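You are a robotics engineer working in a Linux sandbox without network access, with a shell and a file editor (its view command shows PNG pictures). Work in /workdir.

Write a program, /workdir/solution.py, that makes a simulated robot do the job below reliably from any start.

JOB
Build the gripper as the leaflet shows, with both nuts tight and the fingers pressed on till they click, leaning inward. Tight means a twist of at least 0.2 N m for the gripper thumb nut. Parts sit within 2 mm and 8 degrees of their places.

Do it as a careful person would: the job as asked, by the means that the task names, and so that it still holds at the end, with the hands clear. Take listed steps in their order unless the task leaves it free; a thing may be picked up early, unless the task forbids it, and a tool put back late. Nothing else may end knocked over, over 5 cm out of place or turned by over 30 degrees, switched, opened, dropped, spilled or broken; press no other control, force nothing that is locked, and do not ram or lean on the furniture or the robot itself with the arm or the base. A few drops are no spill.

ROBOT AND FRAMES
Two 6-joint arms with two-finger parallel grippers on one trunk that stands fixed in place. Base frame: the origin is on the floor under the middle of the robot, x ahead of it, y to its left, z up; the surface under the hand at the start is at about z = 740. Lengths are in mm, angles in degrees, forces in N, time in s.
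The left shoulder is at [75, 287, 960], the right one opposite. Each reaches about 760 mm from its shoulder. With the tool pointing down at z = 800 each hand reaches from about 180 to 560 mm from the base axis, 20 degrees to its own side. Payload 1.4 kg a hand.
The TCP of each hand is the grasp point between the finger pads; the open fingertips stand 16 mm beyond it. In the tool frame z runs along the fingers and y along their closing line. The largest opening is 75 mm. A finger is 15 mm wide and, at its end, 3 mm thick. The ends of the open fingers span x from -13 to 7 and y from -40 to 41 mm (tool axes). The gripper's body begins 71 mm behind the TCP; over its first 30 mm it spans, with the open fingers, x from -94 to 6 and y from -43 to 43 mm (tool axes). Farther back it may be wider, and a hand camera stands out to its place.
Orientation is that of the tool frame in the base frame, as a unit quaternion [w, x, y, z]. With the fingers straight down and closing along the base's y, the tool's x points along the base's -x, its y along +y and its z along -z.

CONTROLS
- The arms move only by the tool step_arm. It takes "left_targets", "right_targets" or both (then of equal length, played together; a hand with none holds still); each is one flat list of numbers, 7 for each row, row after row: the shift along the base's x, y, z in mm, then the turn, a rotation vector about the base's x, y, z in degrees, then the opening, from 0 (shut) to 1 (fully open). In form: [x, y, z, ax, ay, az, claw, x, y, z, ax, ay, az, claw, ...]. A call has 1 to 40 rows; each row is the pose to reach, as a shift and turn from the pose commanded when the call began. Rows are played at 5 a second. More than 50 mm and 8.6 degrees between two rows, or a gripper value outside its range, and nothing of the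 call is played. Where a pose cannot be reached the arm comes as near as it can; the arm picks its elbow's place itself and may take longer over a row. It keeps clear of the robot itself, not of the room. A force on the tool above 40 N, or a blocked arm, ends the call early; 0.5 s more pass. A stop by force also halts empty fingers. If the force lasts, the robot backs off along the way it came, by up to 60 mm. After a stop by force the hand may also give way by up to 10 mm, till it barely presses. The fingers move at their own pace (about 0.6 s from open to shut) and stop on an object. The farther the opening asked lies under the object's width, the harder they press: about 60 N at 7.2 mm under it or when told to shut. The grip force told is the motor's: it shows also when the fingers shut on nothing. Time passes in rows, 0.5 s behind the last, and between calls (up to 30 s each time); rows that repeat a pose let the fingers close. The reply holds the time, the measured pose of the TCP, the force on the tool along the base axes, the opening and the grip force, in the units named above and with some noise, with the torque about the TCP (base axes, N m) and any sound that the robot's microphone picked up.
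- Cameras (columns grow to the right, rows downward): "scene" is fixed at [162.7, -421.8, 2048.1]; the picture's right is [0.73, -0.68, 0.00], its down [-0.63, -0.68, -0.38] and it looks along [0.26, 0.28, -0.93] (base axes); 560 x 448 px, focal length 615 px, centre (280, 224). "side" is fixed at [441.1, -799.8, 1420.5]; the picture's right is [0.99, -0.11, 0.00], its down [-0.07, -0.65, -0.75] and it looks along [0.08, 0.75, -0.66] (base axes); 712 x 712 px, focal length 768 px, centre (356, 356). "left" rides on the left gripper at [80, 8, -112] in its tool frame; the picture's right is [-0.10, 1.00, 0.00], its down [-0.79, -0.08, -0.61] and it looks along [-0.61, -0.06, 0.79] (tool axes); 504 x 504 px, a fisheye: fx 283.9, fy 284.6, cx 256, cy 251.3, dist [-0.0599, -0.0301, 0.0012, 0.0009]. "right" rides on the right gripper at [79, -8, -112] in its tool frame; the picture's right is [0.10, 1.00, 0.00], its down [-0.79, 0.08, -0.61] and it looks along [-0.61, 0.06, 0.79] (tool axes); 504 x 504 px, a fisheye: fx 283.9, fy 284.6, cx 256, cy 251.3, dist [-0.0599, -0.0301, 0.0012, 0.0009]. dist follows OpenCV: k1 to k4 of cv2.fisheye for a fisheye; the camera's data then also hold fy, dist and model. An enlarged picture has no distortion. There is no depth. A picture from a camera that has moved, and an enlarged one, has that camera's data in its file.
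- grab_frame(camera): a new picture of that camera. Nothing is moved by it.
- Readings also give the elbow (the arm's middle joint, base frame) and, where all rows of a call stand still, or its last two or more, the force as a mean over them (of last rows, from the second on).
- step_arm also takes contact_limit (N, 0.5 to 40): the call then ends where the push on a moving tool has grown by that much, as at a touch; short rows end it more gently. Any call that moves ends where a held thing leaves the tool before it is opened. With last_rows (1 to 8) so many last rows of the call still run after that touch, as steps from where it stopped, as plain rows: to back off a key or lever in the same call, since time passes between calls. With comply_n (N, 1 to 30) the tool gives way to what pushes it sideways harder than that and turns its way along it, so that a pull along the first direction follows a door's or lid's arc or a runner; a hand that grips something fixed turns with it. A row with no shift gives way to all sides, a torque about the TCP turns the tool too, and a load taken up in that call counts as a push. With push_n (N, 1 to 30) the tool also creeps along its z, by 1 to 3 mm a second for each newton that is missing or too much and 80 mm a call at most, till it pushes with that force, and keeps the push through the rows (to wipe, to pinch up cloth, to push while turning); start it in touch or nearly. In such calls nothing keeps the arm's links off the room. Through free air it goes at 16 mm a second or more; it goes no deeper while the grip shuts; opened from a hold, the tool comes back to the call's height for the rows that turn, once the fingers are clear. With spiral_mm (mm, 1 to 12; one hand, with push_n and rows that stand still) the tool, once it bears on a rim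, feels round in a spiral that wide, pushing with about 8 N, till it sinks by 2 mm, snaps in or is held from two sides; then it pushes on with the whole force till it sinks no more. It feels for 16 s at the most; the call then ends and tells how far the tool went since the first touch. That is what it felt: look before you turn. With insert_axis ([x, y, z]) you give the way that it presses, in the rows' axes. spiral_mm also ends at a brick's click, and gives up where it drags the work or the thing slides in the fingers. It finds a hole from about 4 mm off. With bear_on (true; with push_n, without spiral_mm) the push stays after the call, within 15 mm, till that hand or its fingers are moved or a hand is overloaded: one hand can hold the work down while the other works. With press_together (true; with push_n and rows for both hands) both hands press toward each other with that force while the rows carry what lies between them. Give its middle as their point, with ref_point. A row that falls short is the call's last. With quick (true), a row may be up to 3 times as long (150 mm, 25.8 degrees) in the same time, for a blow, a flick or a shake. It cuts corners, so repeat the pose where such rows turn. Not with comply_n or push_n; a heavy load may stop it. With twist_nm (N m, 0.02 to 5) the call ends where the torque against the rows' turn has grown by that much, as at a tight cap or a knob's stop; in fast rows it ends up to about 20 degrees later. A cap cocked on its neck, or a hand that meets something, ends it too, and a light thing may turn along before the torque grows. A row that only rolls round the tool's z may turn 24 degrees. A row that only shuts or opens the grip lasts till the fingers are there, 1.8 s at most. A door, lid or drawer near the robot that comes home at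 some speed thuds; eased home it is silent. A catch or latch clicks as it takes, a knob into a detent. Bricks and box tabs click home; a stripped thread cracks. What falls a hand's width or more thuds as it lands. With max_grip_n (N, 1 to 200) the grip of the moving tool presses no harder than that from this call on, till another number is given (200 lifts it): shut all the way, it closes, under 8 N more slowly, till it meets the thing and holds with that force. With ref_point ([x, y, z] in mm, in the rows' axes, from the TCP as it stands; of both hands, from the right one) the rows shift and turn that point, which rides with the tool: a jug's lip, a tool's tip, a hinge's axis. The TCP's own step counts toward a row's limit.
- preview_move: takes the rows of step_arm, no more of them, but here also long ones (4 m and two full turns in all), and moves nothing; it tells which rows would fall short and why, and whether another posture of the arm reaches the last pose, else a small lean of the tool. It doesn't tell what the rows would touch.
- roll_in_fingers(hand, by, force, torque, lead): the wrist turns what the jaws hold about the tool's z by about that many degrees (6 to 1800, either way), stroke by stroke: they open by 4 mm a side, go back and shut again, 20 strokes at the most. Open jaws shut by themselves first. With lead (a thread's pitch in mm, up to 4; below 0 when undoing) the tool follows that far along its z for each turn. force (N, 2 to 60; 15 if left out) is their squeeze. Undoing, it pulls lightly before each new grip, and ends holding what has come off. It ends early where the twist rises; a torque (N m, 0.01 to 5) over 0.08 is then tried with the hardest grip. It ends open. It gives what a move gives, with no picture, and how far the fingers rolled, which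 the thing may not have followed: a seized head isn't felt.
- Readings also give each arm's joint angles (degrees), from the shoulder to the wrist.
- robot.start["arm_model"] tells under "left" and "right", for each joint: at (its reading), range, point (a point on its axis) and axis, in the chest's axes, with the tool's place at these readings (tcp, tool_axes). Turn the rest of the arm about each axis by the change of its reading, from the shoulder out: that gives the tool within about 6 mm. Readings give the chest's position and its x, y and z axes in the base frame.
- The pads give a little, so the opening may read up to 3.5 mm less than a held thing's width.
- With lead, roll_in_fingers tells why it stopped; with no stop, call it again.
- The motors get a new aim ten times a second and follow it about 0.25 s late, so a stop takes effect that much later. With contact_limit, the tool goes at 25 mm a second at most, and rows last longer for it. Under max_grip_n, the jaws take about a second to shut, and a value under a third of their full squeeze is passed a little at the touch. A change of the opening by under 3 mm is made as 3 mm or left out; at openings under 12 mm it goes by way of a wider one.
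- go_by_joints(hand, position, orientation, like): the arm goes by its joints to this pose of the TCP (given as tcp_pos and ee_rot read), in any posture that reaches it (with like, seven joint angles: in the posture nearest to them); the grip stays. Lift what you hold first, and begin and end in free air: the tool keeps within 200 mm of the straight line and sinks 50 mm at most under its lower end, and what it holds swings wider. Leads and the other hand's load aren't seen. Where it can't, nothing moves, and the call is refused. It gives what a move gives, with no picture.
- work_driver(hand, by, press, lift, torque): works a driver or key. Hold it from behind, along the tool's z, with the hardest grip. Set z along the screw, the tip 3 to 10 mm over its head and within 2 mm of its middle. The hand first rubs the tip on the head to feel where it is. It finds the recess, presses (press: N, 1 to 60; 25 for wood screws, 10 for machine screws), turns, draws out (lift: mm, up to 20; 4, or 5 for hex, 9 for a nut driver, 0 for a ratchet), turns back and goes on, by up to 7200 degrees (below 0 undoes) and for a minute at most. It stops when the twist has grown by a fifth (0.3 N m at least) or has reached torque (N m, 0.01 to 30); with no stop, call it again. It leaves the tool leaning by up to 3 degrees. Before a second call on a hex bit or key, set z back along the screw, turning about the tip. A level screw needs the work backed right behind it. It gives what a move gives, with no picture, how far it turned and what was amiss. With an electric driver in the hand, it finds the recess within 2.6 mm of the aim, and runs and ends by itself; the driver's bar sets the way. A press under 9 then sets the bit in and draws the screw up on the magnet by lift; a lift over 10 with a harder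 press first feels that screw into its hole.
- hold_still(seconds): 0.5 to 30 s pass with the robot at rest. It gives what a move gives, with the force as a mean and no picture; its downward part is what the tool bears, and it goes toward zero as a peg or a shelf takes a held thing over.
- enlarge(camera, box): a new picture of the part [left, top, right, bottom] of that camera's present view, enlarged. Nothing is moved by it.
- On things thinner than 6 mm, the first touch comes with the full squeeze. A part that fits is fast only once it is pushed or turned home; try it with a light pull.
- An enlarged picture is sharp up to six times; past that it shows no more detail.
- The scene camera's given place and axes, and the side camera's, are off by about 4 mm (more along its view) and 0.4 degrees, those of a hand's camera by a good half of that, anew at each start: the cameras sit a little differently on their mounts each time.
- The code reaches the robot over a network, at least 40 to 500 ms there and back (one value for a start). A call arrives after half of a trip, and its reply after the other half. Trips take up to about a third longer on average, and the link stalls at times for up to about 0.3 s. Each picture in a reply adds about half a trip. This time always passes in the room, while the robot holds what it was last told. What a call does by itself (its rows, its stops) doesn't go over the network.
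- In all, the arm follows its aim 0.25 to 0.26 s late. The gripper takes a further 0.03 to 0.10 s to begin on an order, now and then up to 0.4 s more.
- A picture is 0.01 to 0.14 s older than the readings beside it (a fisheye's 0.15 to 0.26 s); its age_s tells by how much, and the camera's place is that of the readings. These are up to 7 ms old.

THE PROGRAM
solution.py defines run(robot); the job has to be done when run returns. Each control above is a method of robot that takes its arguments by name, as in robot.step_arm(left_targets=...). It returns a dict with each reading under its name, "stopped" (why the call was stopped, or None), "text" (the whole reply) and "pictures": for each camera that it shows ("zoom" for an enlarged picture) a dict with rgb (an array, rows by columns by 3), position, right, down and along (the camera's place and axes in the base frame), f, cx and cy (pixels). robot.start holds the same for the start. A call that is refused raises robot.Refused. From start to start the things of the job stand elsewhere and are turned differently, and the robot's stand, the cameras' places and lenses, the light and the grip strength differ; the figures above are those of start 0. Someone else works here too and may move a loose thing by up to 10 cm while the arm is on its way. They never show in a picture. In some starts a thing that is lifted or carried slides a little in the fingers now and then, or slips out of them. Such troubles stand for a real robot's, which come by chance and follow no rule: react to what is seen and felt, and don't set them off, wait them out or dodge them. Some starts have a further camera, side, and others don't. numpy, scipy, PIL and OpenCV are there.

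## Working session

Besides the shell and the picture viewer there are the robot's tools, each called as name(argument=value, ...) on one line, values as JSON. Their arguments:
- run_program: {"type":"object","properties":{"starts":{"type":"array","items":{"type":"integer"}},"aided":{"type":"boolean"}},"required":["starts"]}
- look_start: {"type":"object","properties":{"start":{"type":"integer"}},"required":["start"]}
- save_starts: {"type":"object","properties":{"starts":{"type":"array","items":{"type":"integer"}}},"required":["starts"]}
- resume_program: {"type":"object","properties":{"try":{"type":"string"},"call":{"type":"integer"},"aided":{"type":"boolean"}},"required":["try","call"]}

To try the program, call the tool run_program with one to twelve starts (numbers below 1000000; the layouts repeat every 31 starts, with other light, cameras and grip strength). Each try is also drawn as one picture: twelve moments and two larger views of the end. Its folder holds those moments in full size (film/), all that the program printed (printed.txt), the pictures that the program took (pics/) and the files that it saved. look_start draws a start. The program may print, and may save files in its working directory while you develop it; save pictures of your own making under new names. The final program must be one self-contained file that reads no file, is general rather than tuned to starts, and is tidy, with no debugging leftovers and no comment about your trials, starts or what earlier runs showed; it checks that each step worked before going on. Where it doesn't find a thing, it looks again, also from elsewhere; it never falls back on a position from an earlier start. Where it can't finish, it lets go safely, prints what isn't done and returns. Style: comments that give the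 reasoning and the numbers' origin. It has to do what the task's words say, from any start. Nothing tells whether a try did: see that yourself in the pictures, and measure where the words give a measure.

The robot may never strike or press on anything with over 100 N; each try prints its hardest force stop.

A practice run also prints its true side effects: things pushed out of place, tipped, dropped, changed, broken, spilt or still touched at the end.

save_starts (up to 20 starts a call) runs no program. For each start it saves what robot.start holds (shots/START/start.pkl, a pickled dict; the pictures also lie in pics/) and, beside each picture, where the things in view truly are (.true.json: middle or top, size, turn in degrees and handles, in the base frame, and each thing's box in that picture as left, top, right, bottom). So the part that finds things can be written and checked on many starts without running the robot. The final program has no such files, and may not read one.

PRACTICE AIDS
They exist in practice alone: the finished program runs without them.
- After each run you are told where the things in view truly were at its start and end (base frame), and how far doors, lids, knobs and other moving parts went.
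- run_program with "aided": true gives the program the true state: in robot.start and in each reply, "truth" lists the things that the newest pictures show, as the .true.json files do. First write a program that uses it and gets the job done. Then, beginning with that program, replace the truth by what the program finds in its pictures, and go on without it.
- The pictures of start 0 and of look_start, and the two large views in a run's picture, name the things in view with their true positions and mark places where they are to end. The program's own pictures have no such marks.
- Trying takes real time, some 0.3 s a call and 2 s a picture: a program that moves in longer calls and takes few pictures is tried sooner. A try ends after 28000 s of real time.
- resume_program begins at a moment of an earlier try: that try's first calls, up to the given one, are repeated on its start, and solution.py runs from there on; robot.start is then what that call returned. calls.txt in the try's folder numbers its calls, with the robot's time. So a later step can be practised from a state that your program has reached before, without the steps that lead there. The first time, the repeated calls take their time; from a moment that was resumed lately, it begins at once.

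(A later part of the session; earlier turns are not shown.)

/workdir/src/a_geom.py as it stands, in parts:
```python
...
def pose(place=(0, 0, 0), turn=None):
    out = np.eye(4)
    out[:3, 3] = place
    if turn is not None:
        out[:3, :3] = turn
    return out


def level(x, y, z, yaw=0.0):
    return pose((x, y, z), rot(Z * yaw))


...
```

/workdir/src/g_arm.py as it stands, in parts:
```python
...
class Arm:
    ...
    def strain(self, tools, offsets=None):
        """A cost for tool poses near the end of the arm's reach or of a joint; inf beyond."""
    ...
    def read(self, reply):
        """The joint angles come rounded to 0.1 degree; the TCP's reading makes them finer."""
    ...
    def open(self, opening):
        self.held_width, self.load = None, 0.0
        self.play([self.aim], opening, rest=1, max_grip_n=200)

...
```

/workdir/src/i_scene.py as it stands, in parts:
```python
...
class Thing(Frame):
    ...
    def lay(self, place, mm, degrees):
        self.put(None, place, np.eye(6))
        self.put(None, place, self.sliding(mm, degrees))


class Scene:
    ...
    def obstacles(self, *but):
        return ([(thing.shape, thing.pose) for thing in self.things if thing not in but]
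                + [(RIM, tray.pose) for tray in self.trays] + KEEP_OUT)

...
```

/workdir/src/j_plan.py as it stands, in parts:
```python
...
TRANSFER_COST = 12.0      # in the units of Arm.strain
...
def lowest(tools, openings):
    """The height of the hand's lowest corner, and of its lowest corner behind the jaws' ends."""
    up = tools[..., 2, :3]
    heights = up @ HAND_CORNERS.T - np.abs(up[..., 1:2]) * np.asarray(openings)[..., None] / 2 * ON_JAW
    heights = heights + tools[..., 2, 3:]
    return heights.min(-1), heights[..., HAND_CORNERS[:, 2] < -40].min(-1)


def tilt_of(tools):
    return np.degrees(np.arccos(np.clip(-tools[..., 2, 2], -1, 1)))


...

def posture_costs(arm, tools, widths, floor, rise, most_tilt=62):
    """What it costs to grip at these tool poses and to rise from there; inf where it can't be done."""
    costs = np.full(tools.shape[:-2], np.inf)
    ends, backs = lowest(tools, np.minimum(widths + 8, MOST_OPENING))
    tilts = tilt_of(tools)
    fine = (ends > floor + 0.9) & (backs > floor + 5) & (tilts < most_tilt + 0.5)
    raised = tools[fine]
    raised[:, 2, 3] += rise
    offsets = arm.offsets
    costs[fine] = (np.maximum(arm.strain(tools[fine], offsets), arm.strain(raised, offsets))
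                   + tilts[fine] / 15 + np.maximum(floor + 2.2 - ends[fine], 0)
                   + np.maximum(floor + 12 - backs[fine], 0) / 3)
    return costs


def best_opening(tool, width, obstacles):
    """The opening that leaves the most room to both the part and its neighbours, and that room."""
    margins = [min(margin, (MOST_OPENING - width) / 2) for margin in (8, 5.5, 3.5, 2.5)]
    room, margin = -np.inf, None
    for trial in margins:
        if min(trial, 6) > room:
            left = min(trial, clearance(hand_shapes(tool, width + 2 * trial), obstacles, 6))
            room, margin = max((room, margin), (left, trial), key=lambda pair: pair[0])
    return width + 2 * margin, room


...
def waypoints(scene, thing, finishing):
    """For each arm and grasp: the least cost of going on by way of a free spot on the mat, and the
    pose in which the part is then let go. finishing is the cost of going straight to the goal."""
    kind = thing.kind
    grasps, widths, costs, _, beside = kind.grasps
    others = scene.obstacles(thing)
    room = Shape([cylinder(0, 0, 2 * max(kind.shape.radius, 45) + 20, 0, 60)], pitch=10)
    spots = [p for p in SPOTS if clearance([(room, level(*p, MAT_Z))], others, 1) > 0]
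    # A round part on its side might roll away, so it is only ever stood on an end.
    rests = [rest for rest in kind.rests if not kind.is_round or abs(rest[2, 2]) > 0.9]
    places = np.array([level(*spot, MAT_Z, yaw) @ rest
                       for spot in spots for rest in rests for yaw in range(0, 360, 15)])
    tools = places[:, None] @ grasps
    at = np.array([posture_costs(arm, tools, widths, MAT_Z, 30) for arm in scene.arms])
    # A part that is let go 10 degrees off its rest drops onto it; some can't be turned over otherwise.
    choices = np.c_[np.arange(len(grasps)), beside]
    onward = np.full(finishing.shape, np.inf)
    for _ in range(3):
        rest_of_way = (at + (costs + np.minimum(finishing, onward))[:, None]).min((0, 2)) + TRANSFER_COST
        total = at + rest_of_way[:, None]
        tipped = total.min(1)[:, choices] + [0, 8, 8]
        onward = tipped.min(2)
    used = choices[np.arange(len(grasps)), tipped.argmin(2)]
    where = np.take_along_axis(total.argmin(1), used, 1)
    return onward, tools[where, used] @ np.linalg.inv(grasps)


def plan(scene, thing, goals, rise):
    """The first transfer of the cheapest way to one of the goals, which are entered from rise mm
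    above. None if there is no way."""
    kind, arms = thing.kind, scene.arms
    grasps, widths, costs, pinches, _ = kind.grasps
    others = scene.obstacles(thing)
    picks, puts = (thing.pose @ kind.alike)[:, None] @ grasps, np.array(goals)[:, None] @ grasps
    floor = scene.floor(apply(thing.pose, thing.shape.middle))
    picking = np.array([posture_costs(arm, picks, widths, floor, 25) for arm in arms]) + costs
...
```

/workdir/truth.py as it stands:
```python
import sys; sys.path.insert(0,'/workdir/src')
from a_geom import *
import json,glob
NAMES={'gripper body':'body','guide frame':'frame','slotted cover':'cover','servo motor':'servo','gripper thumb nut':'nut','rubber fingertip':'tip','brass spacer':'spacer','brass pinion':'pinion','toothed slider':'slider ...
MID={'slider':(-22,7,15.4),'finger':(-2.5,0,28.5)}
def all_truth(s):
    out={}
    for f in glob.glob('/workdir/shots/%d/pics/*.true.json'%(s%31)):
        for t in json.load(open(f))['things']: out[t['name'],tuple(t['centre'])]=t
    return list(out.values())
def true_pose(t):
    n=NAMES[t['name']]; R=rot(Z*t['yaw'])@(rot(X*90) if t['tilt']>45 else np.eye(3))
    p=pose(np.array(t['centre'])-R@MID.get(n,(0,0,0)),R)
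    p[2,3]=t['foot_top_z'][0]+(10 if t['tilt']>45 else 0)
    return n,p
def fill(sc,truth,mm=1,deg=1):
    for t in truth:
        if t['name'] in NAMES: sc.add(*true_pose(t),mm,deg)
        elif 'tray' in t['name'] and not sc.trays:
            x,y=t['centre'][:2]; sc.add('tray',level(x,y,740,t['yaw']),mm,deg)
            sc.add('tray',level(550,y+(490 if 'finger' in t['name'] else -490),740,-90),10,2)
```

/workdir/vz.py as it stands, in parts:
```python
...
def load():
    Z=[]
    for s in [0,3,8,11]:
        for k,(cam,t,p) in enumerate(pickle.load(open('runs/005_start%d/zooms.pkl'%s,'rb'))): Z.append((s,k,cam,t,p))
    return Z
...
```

View /workdir/pics/leaflet.png

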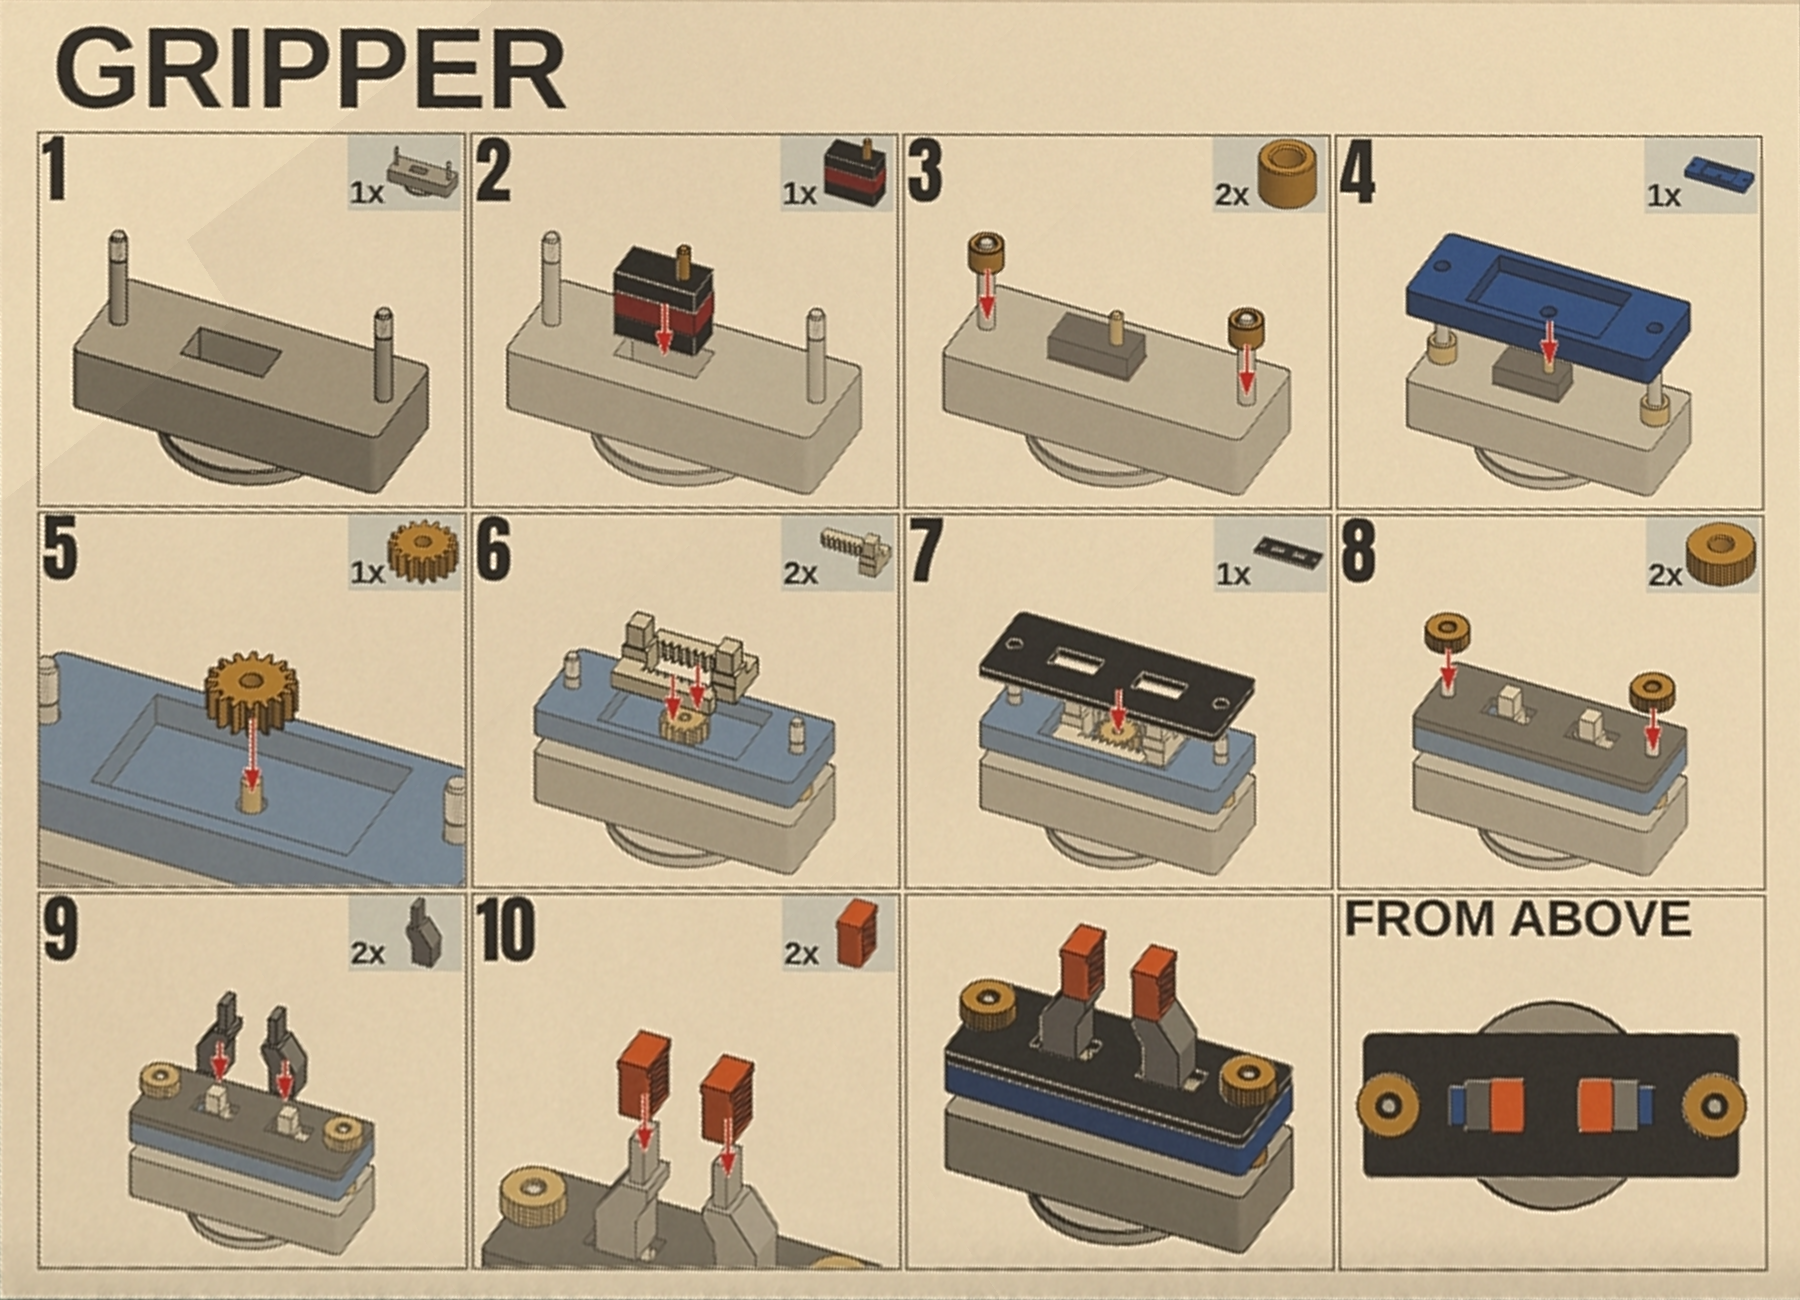

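View /workdir/start0/pics/000_side.png

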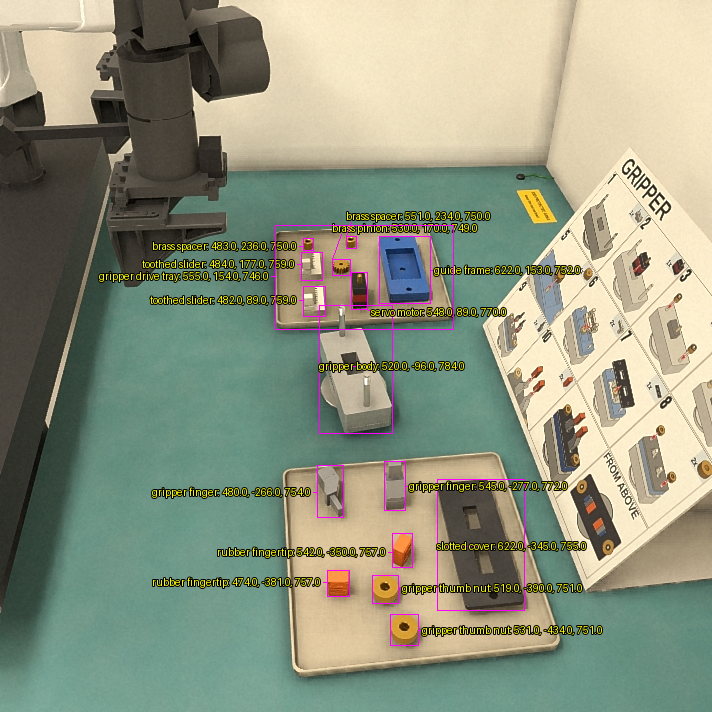

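```bash
cd /workdir; cat > t5.py <<'E'
import sys; sys.path.insert(0,'src')
from j_plan import *
import pickle
from truth import *
np.set_printoptions(precision=1,suppress=True,linewidth=170)
class R: pass
r=R(); r.start=pickle.load(open('shots/1/start.pkl','rb')); sc=Scene(r); fill(sc,all_truth(1))
th=[t for t in sc.things if t.name=='cover'][0]; G,W,C,P,_=th.kind.grasps; print(np.unique(W,return_counts=True))
body=[t for t in sc.things if t.name=='body'][0]; body.lay(level(345,0,740),1,1)
goals=[body.pose@level(0,0,68.6)]; puts=np.array(goals)[:,None]@G
for name,g in (('frame',level(0,0,52)),('pinion',level(0,0,58)),('slider',level(26,0,58)),('slider',level(-26,0,58,180))):
    t=[t for t in sc.things if t.name==name and t.parent is None][0]; t.put(body,g,np.eye(6))
putting=np.array([posture_costs(arm, puts, W, MAT_Z, 35, 10) for arm in sc.arms])
for k in np.where(np.isfinite(putting.min((0,1)))&(W>50))[0]:
    print(k,putting[:,0,k],tilt_of(puts[0,k]).round(),best_opening(puts[0,k],58,sc.obstacles(th)))
m=plan(sc,th,goals,20); print(m and (m.cost,m.width,m.goal))
E
python t5.py
```

```text
(array([21.5, 58. ]), array([1232,  420]))
0 [0. 0.] 0.0 (74, 6)
1 [1.5 1.5] 10.0 (74, 6)
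29 [0.7 0.7] 10.0 (74, 6)
30 [0.3 0.3] 4.0 (74, 6)
60 [0.3 0.3] 4.0 (74, 6)
90 [0.5 0.5] 7.0 (74, 6)
120 [0.5 0.5] 7.0 (74, 6)
150 [0.7 1.2] 10.0 (74, 6)
180 [1.2 0.7] 10.0 (74, 6)
None
```

```bash
cd /workdir; python - <<'E'
import re
s=open('src/j_plan.py').read()
old=s[s.index("def posture_costs"):s.index("def best_opening")]
new='''def posture_costs(arm, tools, widths, floor, rise, most_tilt=62):
    """What it costs to grip at these tool poses and to rise from there; inf where it can't be done."""
    costs = np.full(tools.shape[:-2], np.inf)
    ends, backs = lowest(tools, np.minimum(widths + 8, MOST_OPENING))
    tilts = tilt_of(tools)
    fine = (ends > floor + 0.9) & (backs > floor + 5) & (tilts < most_tilt + 0.5)
    raised = tools[fine]
    raised[:, 2, 3] += rise
    offsets = arm.offsets
    costs[fine] = (np.maximum(arm.strain(tools[fine], offsets), arm.strain(raised, offsets))
                   + tilts[fine] / 15 + np.maximum(floor + 2.2 - ends[fine], 0)
                   + np.maximum(floor + 12 - backs[fine], 0) / 3)
    return costs


'''
s=s.replace(old,new)
old=s[s.index("    tools = places[:, None] @ grasps\n"):s.index("def plan(")]
new='''    tools = places[:, None] @ grasps
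    taking = np.array([posture_costs(arm, tools, widths, MAT_Z, 30) for arm in scene.arms])
    # Where the jaws reach under the part, it is let go up to 5 mm over the mat.
    drops = np.clip(MAT_Z + 2.2 - lowest(tools, np.minimum(widths + 8, MOST_OPENING))[0], 0, 5)
    tools[..., 2, 3] += drops
    laying = np.array([posture_costs(arm, tools, widths, MAT_Z, 30) for arm in scene.arms]) + drops
    # A part that is let go 10 degrees off its rest drops onto it; some can't be turned over otherwise.
    choices = np.c_[np.arange(len(grasps)), beside]
    onward = np.full(finishing.shape, np.inf)
    for _ in range(3):
        rest_of_way = (taking + (costs + np.minimum(finishing, onward))[:, None]).min((0, 2))
        total = laying + rest_of_way[:, None] + TRANSFER_COST
        tipped = total.min(1)[:, choices] + [0, 8, 8]
        onward = tipped.min(2)
    used = choices[np.arange(len(grasps)), tipped.argmin(2)]
    where = np.take_along_axis(total.argmin(1), used, 1)
    return onward, tools[where, used] @ np.linalg.inv(grasps)


'''
s=s.replace(old,new)
open('src/j_plan.py','w').write(s)
E
(python t4.py 0 1 2 3 4 5 6 7 > o1.txt &  python t4.py 8 9 10 11 12 13 14 15 > o2.txt; wait); cat o1.txt o2.txt
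```

```text
0 9s body:r0(w58 t0>0) yaw 0 serv:l15(w20 t20>20) spac:l2(w16 t0>0) spac:l2(w16 t0>0) fram:l9(w7 t12>12) pini:l0(w26 t0>0) slid:l0(w12 t0>0) slid:l2(w11 t0>0) cove:r26(w22 t7>7)l1(w58 t0>0) nut:r0(w25 t0>0) nut:r0(w25 t0>0) fing:r0(w20 t0>0) fing:r23(w6 t30>60)l0(w20 t0>0) tip:r1(w21 t0>0) tip:r1(w13 t0>0)
1 6s body:r0(w58 t0>0) yaw 0 serv:l14(w20 t20>20) spac:l2(w16 t0>0) spac:l2(w16 t0>0) fram:l9(w7 t12>12) pini:l0(w26 t0>0) slid:l0(w12 t0>0) slid:l3(w11 t10>10) cove:r26(w22 t7>7)l1(w58 t0>0) nut:r0(w25 t0>0) nut:r0(w25 t0>0) fing:r20(w6 t40>50)r0(w20 t0>0) fing:r20(w6 t30>60)l0(w20 t0>0) tip:r3(w13 t0>0) tip:r0(w21 t0>0)
2 6s body:r1(w58 t0>0) yaw 0 serv:l8(w20 t10>10) spac:l2(w16 t0>0) spac:l2(w16 t0>0) fram:l7(w7 t7>7) pini:l0(w26 t0>0) slid:l0(w12 t0>0) slid:l0(w11 t0>0) cove:r26(w22 t7>7)l1(w58 t0>0) nut:r0(w25 t0>0) nut:r0(w25 t0>0) fing:r20(w6 t30>60)r0(w20 t0>0) fing:r36(w6 t0>0)r20(w6 t30>60)l0(w20 t0>0) tip:r1(w21 t0>0) tip:r0(w21 t0>0)
3 5s body:r0(w58 t0>0) yaw 0 serv:l15(w20 t20>20) spac:l2(w16 t0>0) spac:l2(w16 t0>0) fram:l9(w7 t12>12) pini:l2(w26 t0>0) slid:l0(w12 t0>0) slid:l5(w11 t10>10) cove:r28(w22 t7>7)l1(w58 t0>0) nut:r0(w25 t0>0) nut:r0(w25 t0>0) fing:r34(w6 t30>50)r0(w20 t0>0) fing:r23(w6 t40>50)r0(w20 t0>0) tip:r1(w21 t0>0) tip:r0(w21 t0>0)
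4 5s body:r8(w58 t30>30) yaw 0 serv:l4(w20 t0>0) spac:l2(w16 t0>0) spac:l2(w16 t0>0) fram:l7(w7 t7>7) pini:l0(w26 t0>0) slid:l0(w12 t0>0) slid:l0(w12 t0>0) cove:r26(w22 t7>7)l1(w58 t0>0) nut:r0(w25 t0>0) nut:r0(w25 t0>0) fing:r36(w18 t10>10)r20(w6 t30>60)r0(w20 t0>0) fing:r0(w20 t0>0) tip:r3(w21 t0>0) tip:r2(w21 t0>0)
5 5s body:r8(w58 t30>30) yaw 180 serv:l2(w20 t0>0) spac:l2(w16 t0>0) spac:l2(w16 t0>0) fram:l7(w7 t4>4) pini:l0(w26 t0>0) slid:l0(w12 t0>0) slid:l0(w12 t0>0) cove:r28(w22 t10>10)l1(w58 t0>0) nut:r0(w25 t0>0) nut:r0(w25 t0>0) fing:r38(w18 t20>20)r20(w6 t30>60)l0(w20 t0>0) fing:r0(w20 t0>0) tip:r2(w13 t0>0) tip:r1(w21 t0>0)
6 5s body:r3(w58 t10>10) yaw 180 serv:l6(w20 t10>10) spac:l2(w16 t0>0) spac:l2(w16 t0>0) fram:l9(w7 t12>12) pini:l0(w26 t0>0) slid:l0(w11 t0>0) slid:l0(w11 t0>0) cove:r26(w22 t7>7)l1(w58 t0>0) nut:r0(w25 t0>0) nut:r0(w25 t0>0) fing:r35(w6 t10>10)r20(w6 t30>60)l0(w20 t0>0) fing:r0(w20 t0>0) tip:r0(w21 t0>0) tip:r1(w21 t0>0)
7 6s body:l1(w58 t0>0) yaw 0 serv:l2(w20 t0>0) spac:l2(w16 t0>0) spac:l2(w16 t0>0) fram:l7(w7 t4>4) pini:l0(w26 t0>0) slid:l0(w12 t0>0) slid:l2(w11 t0>0) cove:r26(w22 t7>7)l1(w58 t0>0) nut:r0(w25 t0>0) nut:r0(w25 t0>0) fing:r20(w6 t30>60)r0(w20 t0>0) fing:r26(w6 t40>50)r0(w20 t0>0) tip:r1(w21 t0>0) tip:r23(w13 t50>50)l0(w21 t0>0)
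8 9s body:l2(w58 t0>0) yaw 0 serv:l9(w20 t10>10) spac:l2(w16 t0>0) spac:l2(w16 t0>0) fram:l7(w7 t4>4) pini:l0(w26 t0>0) slid:l0(w12 t0>0) slid:l0(w12 t0>0) cove:r26(w22 t7>7)l1(w58 t0>0) nut:r0(w25 t0>0) nut:r0(w25 t0>0) fing:r34(w6 t0>0)r20(w6 t30>60)r0(w20 t0>0) fing:r0(w20 t0>0) tip:r3(w21 t10>10) tip:r1(w13 t0>0)
9 5s body:r8(w58 t30>30) yaw 0 serv:l3(w20 t0>0) spac:l2(w16 t0>0) spac:l2(w16 t0>0) fram:l7(w7 t4>4) pini:l0(w26 t0>0) slid:l0(w12 t0>0) slid:l0(w12 t0>0) cove:r26(w22 t7>7)l1(w58 t0>0) nut:r0(w25 t0>0) nut:r0(w25 t0>0) fing:r2(w20 t0>0) fing:r35(w6 t0>0)r20(w6 t30>60)l0(w20 t0>0) tip:r1(w21 t0>0) tip:r0(w21 t0>0)
10 4s body:l5(w58 t20>20) yaw 0 serv:l3(w20 t0>0) spac:l2(w16 t0>0) spac:l2(w16 t0>0) fram:l7(w7 t4>4) pini:l0(w26 t0>0) slid:l0(w12 t0>0) slid:l0(w12 t0>0) cove:r26(w22 t7>7)l1(w58 t0>0) nut:r0(w25 t0>0) nut:r0(w25 t0>0) fing:r0(w20 t0>0) fing:r0(w20 t0>0) tip:r2(w13 t0>0) tip:r2(w21 t0>0)
11 4s body:r1(w58 t0>0) yaw 0 serv:l3(w20 t0>0) spac:l2(w16 t0>0) spac:l2(w16 t0>0) fram:l7(w7 t4>4) pini:l0(w26 t0>0) slid:l0(w12 t0>0) slid:l0(w12 t0>0) cove:r26(w22 t7>7)l1(w58 t0>0) nut:r0(w25 t0>0) nut:r0(w25 t0>0) fing:r20(w6 t40>50)r0(w20 t0>0) fing:r0(w20 t0>0) tip:r3(w21 t10>10) tip:r8(w13 t20>20)
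12 6s body:r3(w58 t10>10) yaw 0 serv:l15(w40 t20>20) spac:l2(w16 t0>0) spac:l2(w16 t0>0) fram:l7(w7 t7>7) pini:l0(w26 t0>0) slid:l0(w12 t0>0) slid:l0(w11 t0>0) cove:r28(w22 t7>7)l1(w58 t0>0) nut:r0(w25 t0>0) nut:r0(w25 t0>0) fing:r35(w18 t0>0)r20(w6 t30>60)r0(w20 t0>0) fing:r35(w6 t0>0)r20(w6 t30>60)l0(w20 t0>0) tip:r2(w13 t0>0) tip:r0(w21 t0>0)
13 4s body:r5(w58 t20>20) yaw 180 serv:l2(w20 t0>0) spac:l2(w16 t0>0) spac:l2(w16 t0>0) fram:l7(w7 t7>7) pini:l0(w26 t0>0) slid:l0(w12 t0>0) slid:l0(w12 t0>0) cove:r26(w22 t7>7)l1(w58 t0>0) nut:r0(w25 t0>0) nut:r0(w25 t0>0) fing:r26(w6 t40>50)r0(w20 t0>0) fing:r0(w20 t0>0) tip:r0(w21 t0>0) tip:r3(w21 t10>10)
14 6s body:r8(w58 t30>30) yaw 180 serv:l2(w20 t0>0) spac:l2(w16 t0>0) spac:l2(w16 t0>0) fram:l7(w7 t4>4) pini:l0(w26 t0>0) slid:l0(w12 t0>0) slid:l0(w12 t0>0) cove:r26(w22 t7>7)l1(w58 t0>0) nut:r0(w25 t0>0) nut:r0(w25 t0>0) fing:r36(w18 t10>10)r20(w6 t30>60)l0(w20 t0>0) fing:r33(w6 t0>0)r20(w6 t30>60)r0(w20 t0>0) tip:r2(w21 t0>0) tip:r1(w21 t0>0)
15 8s body:l8(w58 t30>30) yaw 90 serv:l2(w20 t0>0) spac:l2(w16 t0>0) spac:l2(w16 t0>0) fram:l7(w7 t4>4) pini:l0(w26 t0>0) slid:l0(w12 t0>0) slid:l0(w12 t0>0) cove:r26(w22 t7>7)l2(w58 t0>0) nut:r0(w25 t0>0) nut:r0(w25 t0>0) fing:r20(w6 t40>50)r0(w20 t0>0) fing:r29(w6 t20>60)r0(w20 t0>0) tip:r3(w21 t0>0) tip:r22(w21 t40>40)r1(w13 t0>0)
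```

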